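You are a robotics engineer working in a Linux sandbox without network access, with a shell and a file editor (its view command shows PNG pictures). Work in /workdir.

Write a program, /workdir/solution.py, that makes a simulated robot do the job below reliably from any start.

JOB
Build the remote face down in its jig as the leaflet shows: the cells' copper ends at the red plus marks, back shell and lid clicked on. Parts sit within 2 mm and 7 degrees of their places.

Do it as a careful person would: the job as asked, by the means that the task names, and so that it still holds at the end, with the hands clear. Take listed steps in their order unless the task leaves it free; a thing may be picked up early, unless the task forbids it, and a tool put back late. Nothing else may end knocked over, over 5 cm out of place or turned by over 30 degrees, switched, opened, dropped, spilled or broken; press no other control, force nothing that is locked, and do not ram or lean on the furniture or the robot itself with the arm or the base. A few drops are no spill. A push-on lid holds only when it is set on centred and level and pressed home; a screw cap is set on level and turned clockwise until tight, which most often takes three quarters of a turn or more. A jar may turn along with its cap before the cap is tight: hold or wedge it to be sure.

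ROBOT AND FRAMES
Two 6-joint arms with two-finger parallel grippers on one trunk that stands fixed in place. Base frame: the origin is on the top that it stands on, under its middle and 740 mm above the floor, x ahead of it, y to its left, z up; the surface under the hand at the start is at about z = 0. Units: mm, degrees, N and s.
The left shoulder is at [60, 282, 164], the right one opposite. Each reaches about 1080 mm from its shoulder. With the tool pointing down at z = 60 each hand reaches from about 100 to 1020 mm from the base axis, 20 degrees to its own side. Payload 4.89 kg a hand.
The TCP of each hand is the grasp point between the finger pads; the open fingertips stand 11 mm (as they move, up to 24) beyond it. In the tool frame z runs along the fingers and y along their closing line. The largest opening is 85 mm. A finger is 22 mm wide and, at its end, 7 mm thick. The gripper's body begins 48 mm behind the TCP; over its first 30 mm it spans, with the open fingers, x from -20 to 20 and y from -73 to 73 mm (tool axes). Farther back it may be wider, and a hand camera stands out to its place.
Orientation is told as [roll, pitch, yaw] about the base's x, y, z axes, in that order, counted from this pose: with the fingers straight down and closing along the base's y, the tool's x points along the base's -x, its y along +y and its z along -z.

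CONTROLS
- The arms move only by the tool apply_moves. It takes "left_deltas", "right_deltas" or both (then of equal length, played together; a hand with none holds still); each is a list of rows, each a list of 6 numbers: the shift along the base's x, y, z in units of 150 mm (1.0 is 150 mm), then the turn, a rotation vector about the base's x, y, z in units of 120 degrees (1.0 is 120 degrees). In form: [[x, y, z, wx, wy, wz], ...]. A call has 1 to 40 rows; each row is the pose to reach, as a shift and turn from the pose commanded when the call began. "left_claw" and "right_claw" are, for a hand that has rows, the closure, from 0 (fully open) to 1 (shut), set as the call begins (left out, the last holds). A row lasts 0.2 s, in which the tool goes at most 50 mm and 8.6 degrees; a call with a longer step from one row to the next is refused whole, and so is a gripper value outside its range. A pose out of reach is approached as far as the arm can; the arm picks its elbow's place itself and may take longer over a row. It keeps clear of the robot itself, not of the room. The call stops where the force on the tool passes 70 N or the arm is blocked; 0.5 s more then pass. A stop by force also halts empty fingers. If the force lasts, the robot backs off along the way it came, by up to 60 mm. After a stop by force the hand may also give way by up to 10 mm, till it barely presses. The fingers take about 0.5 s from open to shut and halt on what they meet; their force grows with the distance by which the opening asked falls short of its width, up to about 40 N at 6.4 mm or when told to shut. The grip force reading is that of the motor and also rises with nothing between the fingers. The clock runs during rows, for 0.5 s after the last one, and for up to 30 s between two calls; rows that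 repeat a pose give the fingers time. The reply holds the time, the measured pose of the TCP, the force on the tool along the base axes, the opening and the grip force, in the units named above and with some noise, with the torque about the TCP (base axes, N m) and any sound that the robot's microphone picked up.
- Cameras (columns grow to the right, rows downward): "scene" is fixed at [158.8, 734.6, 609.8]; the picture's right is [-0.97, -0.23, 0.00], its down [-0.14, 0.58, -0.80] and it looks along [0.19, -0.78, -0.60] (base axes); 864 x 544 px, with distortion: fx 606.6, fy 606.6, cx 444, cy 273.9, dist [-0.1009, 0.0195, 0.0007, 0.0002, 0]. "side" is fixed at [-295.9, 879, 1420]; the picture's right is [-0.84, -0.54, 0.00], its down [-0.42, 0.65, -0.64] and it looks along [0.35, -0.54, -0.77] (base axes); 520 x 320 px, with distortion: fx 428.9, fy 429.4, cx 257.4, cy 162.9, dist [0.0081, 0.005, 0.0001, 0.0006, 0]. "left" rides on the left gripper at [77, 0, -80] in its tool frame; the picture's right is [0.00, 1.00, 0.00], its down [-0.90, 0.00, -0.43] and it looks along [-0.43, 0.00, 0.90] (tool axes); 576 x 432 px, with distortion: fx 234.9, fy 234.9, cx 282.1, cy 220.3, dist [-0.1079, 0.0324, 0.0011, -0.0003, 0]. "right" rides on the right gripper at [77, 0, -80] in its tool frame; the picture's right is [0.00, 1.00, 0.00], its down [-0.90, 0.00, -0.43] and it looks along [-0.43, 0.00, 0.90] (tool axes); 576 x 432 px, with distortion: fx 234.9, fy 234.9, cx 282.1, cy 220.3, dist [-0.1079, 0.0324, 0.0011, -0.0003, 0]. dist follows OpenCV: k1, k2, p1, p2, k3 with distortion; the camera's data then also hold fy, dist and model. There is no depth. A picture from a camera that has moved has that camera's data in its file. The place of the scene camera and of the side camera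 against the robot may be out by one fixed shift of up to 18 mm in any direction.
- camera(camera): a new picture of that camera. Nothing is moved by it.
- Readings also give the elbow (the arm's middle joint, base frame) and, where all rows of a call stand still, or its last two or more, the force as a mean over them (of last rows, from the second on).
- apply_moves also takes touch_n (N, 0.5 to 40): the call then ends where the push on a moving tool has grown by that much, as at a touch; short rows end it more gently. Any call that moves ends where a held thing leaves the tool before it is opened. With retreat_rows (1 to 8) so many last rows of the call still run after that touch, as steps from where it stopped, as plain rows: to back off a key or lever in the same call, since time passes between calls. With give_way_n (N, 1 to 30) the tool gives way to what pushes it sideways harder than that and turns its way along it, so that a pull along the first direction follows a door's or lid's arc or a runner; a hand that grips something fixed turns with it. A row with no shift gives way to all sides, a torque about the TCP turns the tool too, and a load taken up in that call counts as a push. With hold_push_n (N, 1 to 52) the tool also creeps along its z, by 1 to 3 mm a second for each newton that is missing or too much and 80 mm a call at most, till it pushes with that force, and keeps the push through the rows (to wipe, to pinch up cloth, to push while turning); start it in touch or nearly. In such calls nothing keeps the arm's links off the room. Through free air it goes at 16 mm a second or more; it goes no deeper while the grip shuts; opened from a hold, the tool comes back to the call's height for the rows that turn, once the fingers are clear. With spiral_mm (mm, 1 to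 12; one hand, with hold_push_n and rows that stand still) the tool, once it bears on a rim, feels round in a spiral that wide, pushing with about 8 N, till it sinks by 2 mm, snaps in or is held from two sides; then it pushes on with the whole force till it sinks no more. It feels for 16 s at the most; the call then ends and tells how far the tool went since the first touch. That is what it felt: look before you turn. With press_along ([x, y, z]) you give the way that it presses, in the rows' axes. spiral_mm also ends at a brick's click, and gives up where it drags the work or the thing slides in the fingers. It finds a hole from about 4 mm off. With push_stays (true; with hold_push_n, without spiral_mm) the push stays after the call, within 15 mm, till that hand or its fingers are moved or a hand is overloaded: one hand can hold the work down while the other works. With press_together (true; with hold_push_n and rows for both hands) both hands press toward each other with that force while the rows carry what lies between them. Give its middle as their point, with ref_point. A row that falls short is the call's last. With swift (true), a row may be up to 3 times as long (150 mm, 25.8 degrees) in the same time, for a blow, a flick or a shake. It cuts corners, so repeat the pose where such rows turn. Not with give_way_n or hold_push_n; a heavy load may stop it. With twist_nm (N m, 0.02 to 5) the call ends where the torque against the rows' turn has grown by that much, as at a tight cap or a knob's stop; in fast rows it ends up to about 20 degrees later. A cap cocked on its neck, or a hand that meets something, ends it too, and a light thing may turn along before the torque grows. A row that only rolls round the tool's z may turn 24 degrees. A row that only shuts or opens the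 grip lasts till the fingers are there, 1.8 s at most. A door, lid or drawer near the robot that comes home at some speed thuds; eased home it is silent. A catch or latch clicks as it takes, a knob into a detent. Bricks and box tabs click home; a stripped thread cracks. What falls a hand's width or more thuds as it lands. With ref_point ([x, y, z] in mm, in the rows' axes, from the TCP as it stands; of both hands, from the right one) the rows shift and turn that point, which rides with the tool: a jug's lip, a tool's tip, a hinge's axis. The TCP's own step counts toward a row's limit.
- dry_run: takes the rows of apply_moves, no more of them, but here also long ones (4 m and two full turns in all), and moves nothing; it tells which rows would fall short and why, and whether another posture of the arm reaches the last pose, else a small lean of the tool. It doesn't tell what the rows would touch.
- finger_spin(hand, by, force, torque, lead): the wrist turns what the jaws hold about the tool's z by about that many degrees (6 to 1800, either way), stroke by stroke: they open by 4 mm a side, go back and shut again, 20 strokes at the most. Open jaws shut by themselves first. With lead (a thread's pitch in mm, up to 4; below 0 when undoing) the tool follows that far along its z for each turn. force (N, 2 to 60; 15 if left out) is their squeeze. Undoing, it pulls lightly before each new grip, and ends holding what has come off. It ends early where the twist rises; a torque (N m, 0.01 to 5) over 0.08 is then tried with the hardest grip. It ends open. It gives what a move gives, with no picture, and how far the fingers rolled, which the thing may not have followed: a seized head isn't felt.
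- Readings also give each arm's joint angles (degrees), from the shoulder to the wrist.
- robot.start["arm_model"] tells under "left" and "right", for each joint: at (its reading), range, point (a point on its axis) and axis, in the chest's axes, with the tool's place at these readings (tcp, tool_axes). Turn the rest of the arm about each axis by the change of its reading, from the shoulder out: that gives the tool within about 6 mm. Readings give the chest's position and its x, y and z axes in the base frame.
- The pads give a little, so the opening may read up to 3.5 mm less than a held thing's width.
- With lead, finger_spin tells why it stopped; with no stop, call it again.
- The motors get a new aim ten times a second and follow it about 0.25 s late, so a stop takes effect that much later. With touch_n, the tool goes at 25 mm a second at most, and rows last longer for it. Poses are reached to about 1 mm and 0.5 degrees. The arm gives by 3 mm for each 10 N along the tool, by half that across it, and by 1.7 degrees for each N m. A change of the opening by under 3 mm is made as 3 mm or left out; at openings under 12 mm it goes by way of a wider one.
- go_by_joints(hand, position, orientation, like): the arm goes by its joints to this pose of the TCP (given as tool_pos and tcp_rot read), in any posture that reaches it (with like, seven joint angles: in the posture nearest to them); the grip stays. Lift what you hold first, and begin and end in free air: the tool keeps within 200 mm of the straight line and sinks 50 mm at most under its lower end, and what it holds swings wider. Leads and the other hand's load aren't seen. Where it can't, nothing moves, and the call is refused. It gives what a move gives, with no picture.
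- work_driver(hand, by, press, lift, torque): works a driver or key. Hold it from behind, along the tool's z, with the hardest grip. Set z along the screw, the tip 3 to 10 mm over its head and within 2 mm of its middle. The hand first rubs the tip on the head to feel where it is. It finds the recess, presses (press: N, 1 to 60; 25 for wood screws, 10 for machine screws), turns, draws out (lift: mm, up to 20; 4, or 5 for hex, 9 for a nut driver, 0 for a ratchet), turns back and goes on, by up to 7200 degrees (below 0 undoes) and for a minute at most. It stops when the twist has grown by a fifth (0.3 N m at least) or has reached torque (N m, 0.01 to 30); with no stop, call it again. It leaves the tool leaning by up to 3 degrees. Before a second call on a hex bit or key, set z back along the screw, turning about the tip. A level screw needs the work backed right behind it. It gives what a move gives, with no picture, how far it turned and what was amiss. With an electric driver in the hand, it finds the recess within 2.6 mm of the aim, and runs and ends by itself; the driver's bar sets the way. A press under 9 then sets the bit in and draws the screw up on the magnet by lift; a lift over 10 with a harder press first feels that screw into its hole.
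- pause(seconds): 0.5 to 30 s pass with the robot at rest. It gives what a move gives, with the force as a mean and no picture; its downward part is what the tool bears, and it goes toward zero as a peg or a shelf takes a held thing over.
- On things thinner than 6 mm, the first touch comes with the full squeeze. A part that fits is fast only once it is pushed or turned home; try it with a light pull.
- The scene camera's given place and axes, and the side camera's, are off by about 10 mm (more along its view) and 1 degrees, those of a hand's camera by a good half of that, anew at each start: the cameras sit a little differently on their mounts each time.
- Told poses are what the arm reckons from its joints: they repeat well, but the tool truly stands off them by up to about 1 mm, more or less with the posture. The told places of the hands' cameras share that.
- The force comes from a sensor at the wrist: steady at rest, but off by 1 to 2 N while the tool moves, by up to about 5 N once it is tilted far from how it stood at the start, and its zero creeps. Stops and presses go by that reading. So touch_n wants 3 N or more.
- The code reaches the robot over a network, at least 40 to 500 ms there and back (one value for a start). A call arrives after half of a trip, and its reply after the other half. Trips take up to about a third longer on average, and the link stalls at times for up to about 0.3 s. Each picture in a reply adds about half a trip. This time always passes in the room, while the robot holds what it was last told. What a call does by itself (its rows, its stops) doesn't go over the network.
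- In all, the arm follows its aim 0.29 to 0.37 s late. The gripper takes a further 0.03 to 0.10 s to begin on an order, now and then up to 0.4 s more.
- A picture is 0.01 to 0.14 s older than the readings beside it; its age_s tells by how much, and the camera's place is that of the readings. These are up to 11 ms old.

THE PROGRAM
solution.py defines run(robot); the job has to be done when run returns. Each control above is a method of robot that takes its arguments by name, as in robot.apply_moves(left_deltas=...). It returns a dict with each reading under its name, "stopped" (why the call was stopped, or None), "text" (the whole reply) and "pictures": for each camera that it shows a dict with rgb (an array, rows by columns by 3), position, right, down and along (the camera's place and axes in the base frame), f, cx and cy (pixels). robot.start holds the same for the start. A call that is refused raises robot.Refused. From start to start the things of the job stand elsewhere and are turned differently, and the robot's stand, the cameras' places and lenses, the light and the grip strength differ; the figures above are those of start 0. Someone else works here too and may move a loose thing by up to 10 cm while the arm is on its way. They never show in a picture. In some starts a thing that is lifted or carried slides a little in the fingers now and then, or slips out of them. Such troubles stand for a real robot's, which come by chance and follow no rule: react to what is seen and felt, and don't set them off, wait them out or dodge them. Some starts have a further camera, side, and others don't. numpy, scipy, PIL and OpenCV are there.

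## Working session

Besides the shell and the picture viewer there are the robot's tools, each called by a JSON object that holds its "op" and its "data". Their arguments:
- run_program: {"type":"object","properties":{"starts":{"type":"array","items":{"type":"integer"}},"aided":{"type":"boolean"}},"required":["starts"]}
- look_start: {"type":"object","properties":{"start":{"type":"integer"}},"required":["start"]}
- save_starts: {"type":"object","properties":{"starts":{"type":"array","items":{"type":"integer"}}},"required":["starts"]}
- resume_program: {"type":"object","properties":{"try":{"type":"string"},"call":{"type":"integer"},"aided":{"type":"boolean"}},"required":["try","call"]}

Start 0 reads:
time: 0.0
left_tool_pos: [615.3, 285.4, 290.5]
left_tcp_rot: [0.0, 0.0, 0.0]
left_ft_force: [0.0, 0.0, 0.0]
left_ft_torque: [0.0, 0.0, 0.0]
left_gripper_width: 85.2
left_finger_force: 0.0
left_joint angles: [0.1, 9.1, 0.0, 88.4, 97.4, 90.0, 0.1]
left_elbow: [126.9, 412.9, 584.0]
right_tool_pos: [592.5, -200.3, 340.1]
right_tcp_rot: [0.0, 0.0, 0.0]
right_ft_force: [0.0, 0.0, 0.0]
right_ft_torque: [0.0, 0.0, 0.0]
right_gripper_width: 85.2
right_finger_force: 0.1
right_joint angles: [9.0, 9.2, 0.0, 81.0, 90.2, 90.0, 9.0]
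right_elbow: [126.1, -402.0, 583.9]
chest position: [-0.1, -0.1, 163.9]
chest axes: [[1.0, 0.0, 0.0], [0.0, 1.0, 0.0], [0.0, 0.0, 1.0]]
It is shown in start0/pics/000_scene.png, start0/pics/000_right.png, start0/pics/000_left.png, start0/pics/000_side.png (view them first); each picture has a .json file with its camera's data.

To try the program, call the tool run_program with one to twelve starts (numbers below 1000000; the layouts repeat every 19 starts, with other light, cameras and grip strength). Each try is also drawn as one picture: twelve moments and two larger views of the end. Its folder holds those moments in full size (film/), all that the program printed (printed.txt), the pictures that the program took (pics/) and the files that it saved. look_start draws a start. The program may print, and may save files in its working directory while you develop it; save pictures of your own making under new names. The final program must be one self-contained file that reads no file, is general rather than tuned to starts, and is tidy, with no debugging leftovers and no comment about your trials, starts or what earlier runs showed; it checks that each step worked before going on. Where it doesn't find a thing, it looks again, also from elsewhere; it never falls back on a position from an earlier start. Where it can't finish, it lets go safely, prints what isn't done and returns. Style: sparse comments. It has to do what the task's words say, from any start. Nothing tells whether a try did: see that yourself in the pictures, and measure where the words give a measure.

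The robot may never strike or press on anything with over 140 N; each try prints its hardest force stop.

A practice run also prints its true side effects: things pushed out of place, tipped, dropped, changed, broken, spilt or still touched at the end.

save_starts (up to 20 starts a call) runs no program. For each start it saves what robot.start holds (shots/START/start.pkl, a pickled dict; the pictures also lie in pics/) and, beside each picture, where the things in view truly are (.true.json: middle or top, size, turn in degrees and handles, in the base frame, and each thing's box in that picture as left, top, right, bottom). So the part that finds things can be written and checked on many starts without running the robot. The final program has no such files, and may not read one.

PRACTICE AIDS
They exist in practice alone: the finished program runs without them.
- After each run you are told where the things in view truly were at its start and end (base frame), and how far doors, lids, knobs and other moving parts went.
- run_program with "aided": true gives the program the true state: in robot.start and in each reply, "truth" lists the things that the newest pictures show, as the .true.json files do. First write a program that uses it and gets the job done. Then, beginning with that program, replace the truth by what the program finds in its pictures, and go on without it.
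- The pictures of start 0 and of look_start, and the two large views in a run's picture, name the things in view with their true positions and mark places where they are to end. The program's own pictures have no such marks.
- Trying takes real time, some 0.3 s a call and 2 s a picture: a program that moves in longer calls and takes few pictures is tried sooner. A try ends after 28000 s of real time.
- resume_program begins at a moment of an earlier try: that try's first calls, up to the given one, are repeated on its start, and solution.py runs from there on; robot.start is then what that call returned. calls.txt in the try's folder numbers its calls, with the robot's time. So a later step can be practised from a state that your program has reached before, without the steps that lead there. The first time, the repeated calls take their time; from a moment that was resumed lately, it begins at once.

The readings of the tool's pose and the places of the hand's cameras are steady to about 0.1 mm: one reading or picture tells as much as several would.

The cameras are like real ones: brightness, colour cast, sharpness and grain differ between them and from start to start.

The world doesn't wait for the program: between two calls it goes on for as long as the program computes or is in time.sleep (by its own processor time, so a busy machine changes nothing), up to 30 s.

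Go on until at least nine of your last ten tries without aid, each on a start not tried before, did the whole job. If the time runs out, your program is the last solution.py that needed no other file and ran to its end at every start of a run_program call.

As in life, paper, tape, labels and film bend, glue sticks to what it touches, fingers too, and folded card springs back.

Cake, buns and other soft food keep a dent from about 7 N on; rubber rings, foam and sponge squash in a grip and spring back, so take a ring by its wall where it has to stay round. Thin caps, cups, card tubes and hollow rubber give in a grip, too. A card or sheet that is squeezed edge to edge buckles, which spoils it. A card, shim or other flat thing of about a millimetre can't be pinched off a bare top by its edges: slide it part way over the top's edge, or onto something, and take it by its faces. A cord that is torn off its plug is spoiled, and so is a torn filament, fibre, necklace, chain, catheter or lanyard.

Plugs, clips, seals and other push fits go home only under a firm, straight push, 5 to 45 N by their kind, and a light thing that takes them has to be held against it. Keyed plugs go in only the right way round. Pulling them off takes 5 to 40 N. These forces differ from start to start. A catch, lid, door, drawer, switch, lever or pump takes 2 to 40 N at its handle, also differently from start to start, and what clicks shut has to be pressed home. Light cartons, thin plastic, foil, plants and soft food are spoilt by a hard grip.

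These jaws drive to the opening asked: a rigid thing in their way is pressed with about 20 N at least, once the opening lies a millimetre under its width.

```bash
cd /workdir; ls -laR . | head -50; for f in start0/pics/*.json; do echo $f; cat $f; echo; done; nproc; python3 -c "import cv2, scipy, numpy; print(cv2.__version__, scipy.__version__, numpy.__version__)"; pip list 2>/dev/null
```

```text
.:
total 16
drwxr-xr-x  4 agent agent 4096 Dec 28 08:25 .
drwxr-xr-x 22 root  root  4096 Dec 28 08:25 ..
drwxr-xr-x  2 agent agent 4096 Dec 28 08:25 pics
drwxr-xr-x  3 agent agent 4096 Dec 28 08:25 start0

./pics:
total 8
drwxr-xr-x 2 agent agent 4096 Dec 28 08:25 .
drwxr-xr-x 4 agent agent 4096 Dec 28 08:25 ..

./start0:
total 12
drwxr-xr-x 3 agent agent 4096 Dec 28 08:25 .
drwxr-xr-x 4 agent agent 4096 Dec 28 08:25 ..
drwxr-xr-x 2 agent agent 4096 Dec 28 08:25 pics

./start0/pics:
total 1528
drwxr-xr-x 2 agent agent   4096 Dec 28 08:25 .
drwxr-xr-x 3 agent agent   4096 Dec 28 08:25 ..
-rw-r--r-- 1 agent agent    272 Jan  1  1970 000_left.json
-rw-r--r-- 1 agent agent 341754 Jan  1  1970 000_left.png
-rw-r--r-- 1 agent agent    274 Jan  1  1970 000_right.json
-rw-r--r-- 1 agent agent 289789 Jan  1  1970 000_right.png
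-rw-r--r-- 1 agent agent    272 Jan  1  1970 000_scene.json
-rw-r--r-- 1 agent agent 625311 Jan  1  1970 000_scene.png
-rw-r--r-- 1 agent agent    274 Jan  1  1970 000_side.json
-rw-r--r-- 1 agent agent 276492 Jan  1  1970 000_side.png
start0/pics/000_left.json
{"position": [537.7, 285.0, 370.3], "right": [0.0001, 1.0, -0.0006], "down": [0.9032, 0.0002, 0.4291], "along": [0.4291, -0.0005, -0.9032], "f": 234.9, "cx": 282.1, "cy": 220.3, "fy": 234.9, "dist": [-0.1079, 0.0324, 0.0011, -0.0003, 0], "model": "radial", "age_s": 0.035}
start0/pics/000_right.json
{"position": [515.8, -200.6, 420.5], "right": [0.0006, 1.0, -0.0002], "down": [0.9026, -0.0005, 0.4304], "along": [0.4304, -0.0005, -0.9026], "f": 234.9, "cx": 282.1, "cy": 220.3, "fy": 234.9, "dist": [-0.1079, 0.0324, 0.0011, -0.0003, 0], "model": "radial", "age_s": 0.023}
start0/pics/000_scene.json
{"position": [158.8, 734.6, 609.8], "right": [-0.9727, -0.2321, 0.0], "down": [-0.1389, 0.5823, -0.801], "along": [0.1859, -0.7792, -0.5986], "f": 606.6, "cx": 444.0, "cy": 273.9, "fy": 606.6, "dist": [-0.1009, 0.0195, 0.0007, 0.0002, 0], "model": "radial", "age_s": 0.12}
start0/pics/000_side.json
{"position": [-295.9, 879.0, 1420.0], "right": [-0.8412, -0.5408, 0.0], "down": [-0.4156, 0.6465, -0.6397], "along": [0.3459, -0.5381, -0.7686], "f": 428.9, "cx": 257.4, "cy": 162.9, "fy": 429.4, "dist": [0.0081, 0.005, 0.0001, 0.0006, 0], "model": "radial", "age_s": 0.073}
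2
4.12.0 1.16.1 2.3.5
```

View /workdir/start0/pics/000_scene.png

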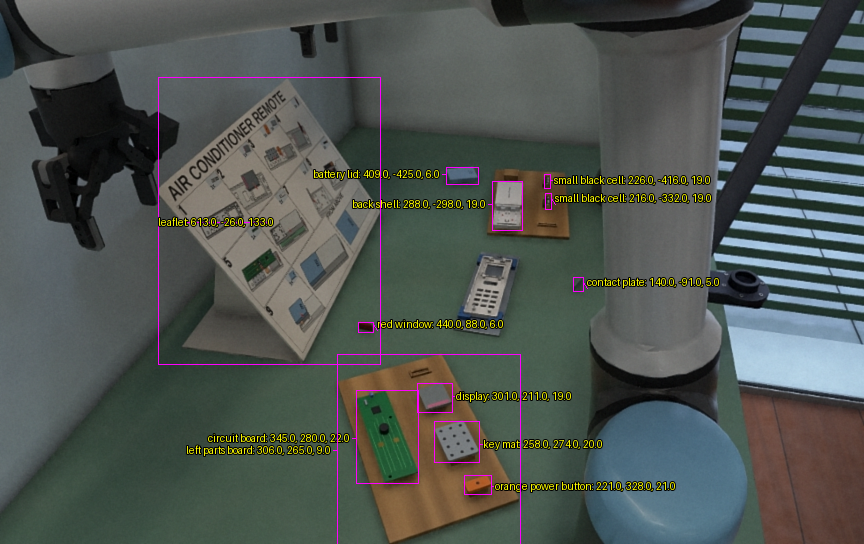

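View /workdir/start0/pics/000_right.png

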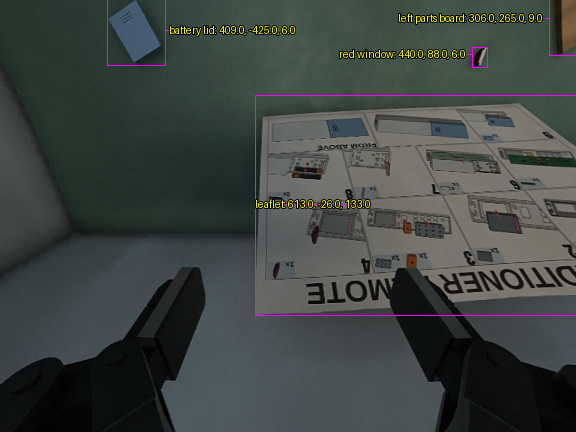

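View /workdir/start0/pics/000_left.png

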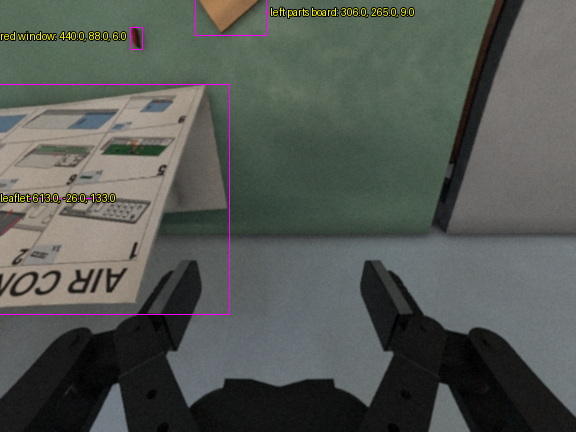

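View /workdir/start0/pics/000_side.png

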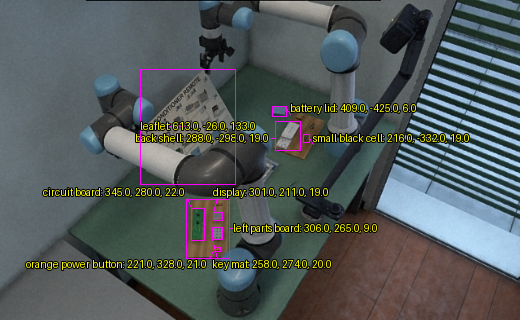

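{"op": "save_starts", "data": {"starts": [0,1,2,3,4,5,6,7,8,9,10,11,12,13,14,15,16,17,18]}}

```text
shots/0: start.pkl, pics/000_scene.true.json, pics/000_right.true.json, pics/000_left.true.json, pics/000_side.true.json
shots/1: start.pkl, pics/000_scene.true.json, pics/000_right.true.json, pics/000_left.true.json, pics/000_side.true.json
shots/2: start.pkl, pics/000_scene.true.json, pics/000_right.true.json, pics/000_left.true.json, pics/000_side.true.json
shots/3: start.pkl, pics/000_scene.true.json, pics/000_right.true.json, pics/000_left.true.json, pics/000_side.true.json
shots/4: start.pkl, pics/000_scene.true.json, pics/000_right.true.json, pics/000_left.true.json, pics/000_side.true.json
shots/5: start.pkl, pics/000_scene.true.json, pics/000_right.true.json, pics/000_left.true.json, pics/000_side.true.json
shots/6: start.pkl, pics/000_scene.true.json, pics/000_right.true.json, pics/000_left.true.json, pics/000_side.true.json
shots/7: start.pkl, pics/000_scene.true.json, pics/000_right.true.json, pics/000_left.true.json, pics/000_side.true.json
shots/8: start.pkl, pics/000_scene.true.json, pics/000_right.true.json, pics/000_left.true.json, pics/000_side.true.json
shots/9: start.pkl, pics/000_scene.true.json, pics/000_right.true.json, pics/000_left.true.json, pics/000_side.true.json
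shots/10: start.pkl, pics/000_scene.true.json, pics/000_right.true.json, pics/000_left.true.json, pics/000_side.true.json
shots/11: start.pkl, pics/000_scene.true.json, pics/000_right.true.json, pics/000_left.true.json, pics/000_side.true.json
shots/12: start.pkl, pics/000_scene.true.json, pics/000_right.true.json, pics/000_left.true.json, pics/000_side.true.json
shots/13: start.pkl, pics/000_scene.true.json, pics/000_right.true.json, pics/000_left.true.json, pics/000_side.true.json
shots/14: start.pkl, pics/000_scene.true.json, pics/000_right.true.json, pics/000_left.true.json, pics/000_side.true.json
shots/15: start.pkl, pics/000_scene.true.json, pics/000_right.true.json, pics/000_left.true.json, pics/000_side.true.json
shots/16: start.pkl, pics/000_scene.true.json, pics/000_right.true.json, pics/000_left.true.json, pics/000_side.true.json
shots/17: start.pkl, pics/000_scene.true.json, pics/000_right.true.json, pics/000_left.true.json, pics/000_side.true.json
shots/18: start.pkl, pics/000_scene.true.json, pics/000_right.true.json, pics/000_left.true.json, pics/000_side.true.json
```

```bash
cd /workdir; ls -R shots/0 shots/1; cat shots/0/pics/000_scene.true.json; echo; cat shots/0/pics/000_side.true.json; python3 -c "
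import pickle
d=pickle.load(open('shots/0/start.pkl','rb'))
for k,v in d.items():
    if k!='pictures': print(k,repr(v))
for k,v in d['pictures'].items(): print(k,{a:(b if a!='rgb' else b.shape) for a,b in v.items()})
"
```

```text
shots/0:
pics
start.pkl

shots/0/pics:
000_left.json
000_left.png
000_left.true.json
000_right.json
000_right.png
000_right.true.json
000_scene.json
000_scene.png
000_scene.true.json
000_side.json
000_side.png
000_side.true.json

shots/1:
pics
start.pkl

shots/1/pics:
000_left.json
000_left.png
000_left.true.json
000_right.json
000_right.png
000_right.true.json
000_scene.json
000_scene.png
000_scene.true.json
000_side.json
000_side.png
000_side.true.json
{"time_s": 0.0, "things": [{"name": "display", "centre": [301.0, 211.0, 19.0], "size": [36.0, 34.0, 5.0], "yaw": -56.0, "tilt": 0, "foot_top_z": [17.0, 22.0], "box": [417, 383, 452, 412]}, {"name": "key mat", "centre": [258.0, 274.0, 20.0], "size": [50.0, 38.0, 6.0], "yaw": -56.0, "tilt": 0, "foot_top_z": [17.0, 24.0], "box": [434, 421, 479, 462]}, {"name": "orange power button", "centre": [221.0, 328.0, 21.0], "size": [13.0, 28.0, 8.0], "yaw": -56.0, "tilt": 0, "foot_top_z": [17.0, 25.0], "box": [464, 475, 491, 494]}, {"name": "red window", "centre": [440.0, 88.0, 6.0], "size": [5.0, 22.0, 12.0], "yaw": -94.0, "tilt": 0, "foot_top_z": [0.0, 12.0], "box": [358, 322, 373, 332]}, {"name": "circuit board", "centre": [345.0, 280.0, 22.0], "size": [135.0, 40.0, 10.0], "yaw": -56.0, "tilt": 0, "foot_top_z": [17.0, 27.0], "box": [356, 390, 418, 483]}, {"name": "contact plate", "centre": [140.0, -91.0, 5.0], "size": [3.0, 30.0, 10.0], "yaw": 159.0, "tilt": 0, "foot_top_z": [0.0, 11.0], "box": [573, 277, 583, 291]}, {"name": "small black cell", "centre": [216.0, -332.0, 19.0], "size": [44.0, 10.0, 10.0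], "yaw": -83.0, "tilt": 9, "foot_top_z": [13.0, 25.0], "box": [545, 193, 551, 209]}, {"name": "small black cell", "centre": [226.0, -416.0, 19.0], "size": [44.0, 10.0, 10.0], "yaw": -83.0, "tilt": 9, "foot_top_z": [13.0, 25.0], "box": [544, 174, 550, 188]}, {"name": "back shell", "centre": [288.0, -298.0, 19.0], "size": [153.0, 50.0, 22.0], "yaw": -83.0, "tilt": 0, "foot_top_z": [8.0, 30.0], "box": [492, 181, 522, 230]}, {"name": "battery lid", "centre": [409.0, -425.0, 6.0], "size": [60.0, 50.0, 13.0], "yaw": -156.0, "tilt": 0, "foot_top_z": [0.0, 13.0], "box": [446, 167, 478, 184]}, {"name": "leaflet", "centre": [613.0, -26.0, 133.0], "size": [420.0, 193.0, 265.0], "yaw": -86.0, "tilt": 0, "foot_top_z": [0.0, 265.0], "box": [158, 77, 380, 364]}, {"name": "left parts board", "centre": [306.0, 265.0, 9.0], "size": [250.0, 150.0, 17.0], "yaw": -56.0, "tilt": 0, "foot_top_z": [0.0, 17.0], "box": [337, 354, 520, 546]}]}
{"time_s": 0.0, "things": [{"name": "display", "centre": [301.0, 211.0, 19.0], "size": [36.0, 34.0, 5.0], "yaw": -56.0, "tilt": 0, "foot_top_z": [17.0, 22.0], "box": [213, 212, 222, 220]}, {"name": "key mat", "centre": [258.0, 274.0, 20.0], "size": [50.0, 38.0, 6.0], "yaw": -56.0, "tilt": 0, "foot_top_z": [17.0, 24.0], "box": [212, 227, 222, 239]}, {"name": "orange power button", "centre": [221.0, 328.0, 21.0], "size": [13.0, 28.0, 8.0], "yaw": -56.0, "tilt": 0, "foot_top_z": [17.0, 25.0], "box": [213, 247, 220, 251]}, {"name": "red window", "centre": [440.0, 88.0, 6.0], "size": [5.0, 22.0, 12.0], "yaw": -94.0, "tilt": 0, "foot_top_z": [0.0, 12.0]}, {"name": "circuit board", "centre": [345.0, 280.0, 22.0], "size": [135.0, 40.0, 10.0], "yaw": -56.0, "tilt": 0, "foot_top_z": [17.0, 27.0], "box": [191, 208, 204, 240]}, {"name": "contact plate", "centre": [140.0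, -91.0, 5.0], "size": [3.0, 30.0, 10.0], "yaw": 159.0, "tilt": 0, "foot_top_z": [0.0, 11.0]}, {"name": "small black cell", "centre": [216.0, -332.0, 19.0], "size": [44.0, 10.0, 10.0], "yaw": -83.0, "tilt": 9, "foot_top_z": [13.0, 25.0], "box": [303, 134, 309, 142]}, {"name": "small black cell", "centre": [226.0, -416.0, 19.0], "size": [44.0, 10.0, 10.0], "yaw": -83.0, "tilt": 9, "foot_top_z": [13.0, 25.0]}, {"name": "back shell", "centre": [288.0, -298.0, 19.0], "size": [153.0, 50.0, 22.0], "yaw": -83.0, "tilt": 0, "foot_top_z": [8.0, 30.0], "box": [275, 121, 300, 150]}, {"name": "battery lid", "centre": [409.0, -425.0, 6.0], "size": [60.0, 50.0, 13.0], "yaw": -156.0, "tilt": 0, "foot_top_z": [0.0, 13.0], "box": [272, 106, 286, 116]}, {"name": "leaflet", "centre": [613.0, -26.0, 133.0], "size": [420.0, 193.0, 265.0], "yaw": -86.0, "tilt": 0, "foot_top_z": [0.0, 265.0], "box": [140, 69, 235, 184]}, {"name": "left parts board", "centre": [306.0, 265.0, 9.0], "size": [250.0, 150.0, 17.0], "yaw": -56.0, "tilt": 0, "foot_top_z": [0.0, 17.0], "box": [186, 199, 229, 258]}]}stopped None
text 'time: 0.0\nleft_tool_pos: [615.3, 285.4, 290.5]\nleft_tcp_rot: [0.0, 0.0, 0.0]\nleft_ft_force: [0.0, 0.0, 0.0]\nleft_ft_torque: [0.0, 0.0, 0.0]\nleft_gripper_width: 85.2\nleft_finger_force: 0.0\nleft_joint angles: [0.1, 9.1, 0.0, 88.4, 97.4, 90.0, 0.1]\nleft_elbow: [126.9, 412.9, 584.0]\nright_tool_pos: [592.5, -200.3, 340.1]\nright_tcp_rot: [0.0, 0.0, 0.0]\nright_ft_force: [0.0, 0.0, 0.0]\nright_ft_torque: [0.0, 0.0, 0.0]\nright_gripper_width: 85.2\nright_finger_force: 0.1\nright_joint angles: [9.0, 9.2, 0.0, 81.0, 90.2, 90.0, 9.0]\nright_elbow: [126.1, -402.0, 583.9]\nchest position: [-0.1, -0.1, 163.9]\nchest axes: [[1.0, 0.0, 0.0], [0.0, 1.0, 0.0], [0.0, 0.0, 1.0]]'
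time 0.0
left_tool_pos [615.3, 285.4, 290.5]
left_tcp_rot [0.0, 0.0, 0.0]
left_ft_force [0.0, 0.0, 0.0]
left_ft_torque [0.0, 0.0, 0.0]
left_gripper_width 85.2
left_finger_force 0.0
left_joint angles [0.1, 9.1, 0.0, 88.4, 97.4, 90.0, 0.1]
left_elbow [126.9, 412.9, 584.0]
right_tool_pos [592.5, -200.3, 340.1]
right_tcp_rot [0.0, 0.0, 0.0]
right_ft_force [0.0, 0.0, 0.0]
right_ft_torque [0.0, 0.0, 0.0]
right_gripper_width 85.2
right_finger_force 0.1
right_joint angles [9.0, 9.2, 0.0, 81.0, 90.2, 90.0, 9.0]
right_elbow [126.1, -402.0, 583.9]
chest position [-0.1, -0.1, 163.9]
chest axes [[1.0, 0.0, 0.0], [0.0, 1.0, 0.0], [0.0, 0.0, 1.0]]
arm_model {'left': {'at': [0.05, 9.05, 0.0, 88.43, 97.44, 89.97, 0.07], 'range': [[-170.0, 170.0], [-95.0, 112.0], [0.0, 0.0], [2.0, 164.0], [-66.0, 273.0], [-170.0, 170.0], [-175.0, 175.0]], 'point': [[60.0, 420.0, 0.0], [59.9, 282.0, 0.0], [59.9, 282.0, 0.0], [126.9, 412.9, 419.7], [515.5, 412.6, 368.7], [515.4, 285.6, 368.7], [615.3, 285.4, 268.6]], 'axis': [[0.0, 0.0, -1.0], [0.0009, 1.0, 0.0], [0.0, 0.0, 0.0], [0.0009, 1.0, 0.0], [-0.0009, -1.0, 0.0], [1.0, -0.0009, -0.0007], [0.0007, 0.0006, 1.0]], 'slides': [False, False, False, False, False, False, False], 'tcp': [615.2, 285.4, 126.6], 'tool_axes': [[-1.0, -0.0003, 0.0007], [-0.0003, 1.0, -0.0006], [-0.0007, -0.0006, -1.0]]}, 'right': {'at': [8.96, 9.24, 0.0, 80.95, 90.24, 90.01, 8.97], 'range': [[-170.0, 170.0], [-95.0, 112.0], [0.0, 0.0], [2.0, 164.0], [-66.0, 273.0], [-170.0, 170.0], [-175.0, 175.0]], 'point': [[60.0, -420.0, 0.0], [38.5, -283.7, 0.0], [38.5, -283.7, 0.0], [126.3, -402.5, 419.5], [513.5, -341.4, 418.2], [493.7, -215.9, 418.2], [592.6, -200.4, 318.3]], 'axis': [[0.0, 0.0, 1.0], [-0.1558, 0.9878, 0.0], [0.0, 0.0, 0.0], [-0.1558, 0.9878, 0.0], [0.1558, -0.9878, 0.0],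 [-0.9878, -0.1558, -0.0008], [0.0008, 0.0, -1.0]], 'slides': [False, False, False, False, False, False, False], 'tcp': [592.7, -200.4, 176.3], 'tool_axes': [[-1.0, 0.0002, -0.0008], [0.0002, 1.0, 0.0], [0.0008, 0.0, -1.0]]}}
scene {'position': array([158.8, 734.6, 609.8]), 'right': array([-0.9727, -0.2321,  0.    ]), 'down': array([-0.1389,  0.5823, -0.801 ]), 'along': array([ 0.1859, -0.7792, -0.5986]), 'f': 606.6, 'cx': 444.0, 'cy': 273.9, 'fy': 606.6, 'dist': array([-0.1009,  0.0195,  0.0007,  0.0002,  0.    ]), 'model': 'radial', 'age_s': 0.12, 'rgb': (544, 864, 3)}
right {'position': array([ 515.8, -200.6,  420.5]), 'right': array([ 6.e-04,  1.e+00, -2.e-04]), 'down': array([ 9.026e-01, -5.000e-04,  4.304e-01]), 'along': array([ 4.304e-01, -5.000e-04, -9.026e-01]), 'f': 234.9, 'cx': 282.1, 'cy': 220.3, 'fy': 234.9, 'dist': array([-0.1079,  0.0324,  0.0011, -0.0003,  0.    ]), 'model': 'radial', 'age_s': 0.023, 'rgb': (432, 576, 3)}
left {'position': array([537.7, 285. , 370.3]), 'right': array([ 1.e-04,  1.e+00, -6.e-04]), 'down': array([9.032e-01, 2.000e-04, 4.291e-01]), 'along': array([ 4.291e-01, -5.000e-04, -9.032e-01]), 'f': 234.9, 'cx': 282.1, 'cy': 220.3, 'fy': 234.9, 'dist': array([-0.1079,  0.0324,  0.0011, -0.0003,  0.    ]), 'model': 'radial', 'age_s': 0.035, 'rgb': (432, 576, 3)}
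side {'position': array([-295.9,  879. , 1420. ]), 'right': array([-0.8412, -0.5408,  0.    ]), 'down': array([-0.4156,  0.6465, -0.6397]), 'along': array([ 0.3459, -0.5381, -0.7686]), 'f': 428.9, 'cx': 257.4, 'cy': 162.9, 'fy': 429.4, 'dist': array([0.0081, 0.005 , 0.0001, 0.0006, 0.    ]), 'model': 'radial', 'age_s': 0.073, 'rgb': (320, 520, 3)}
```

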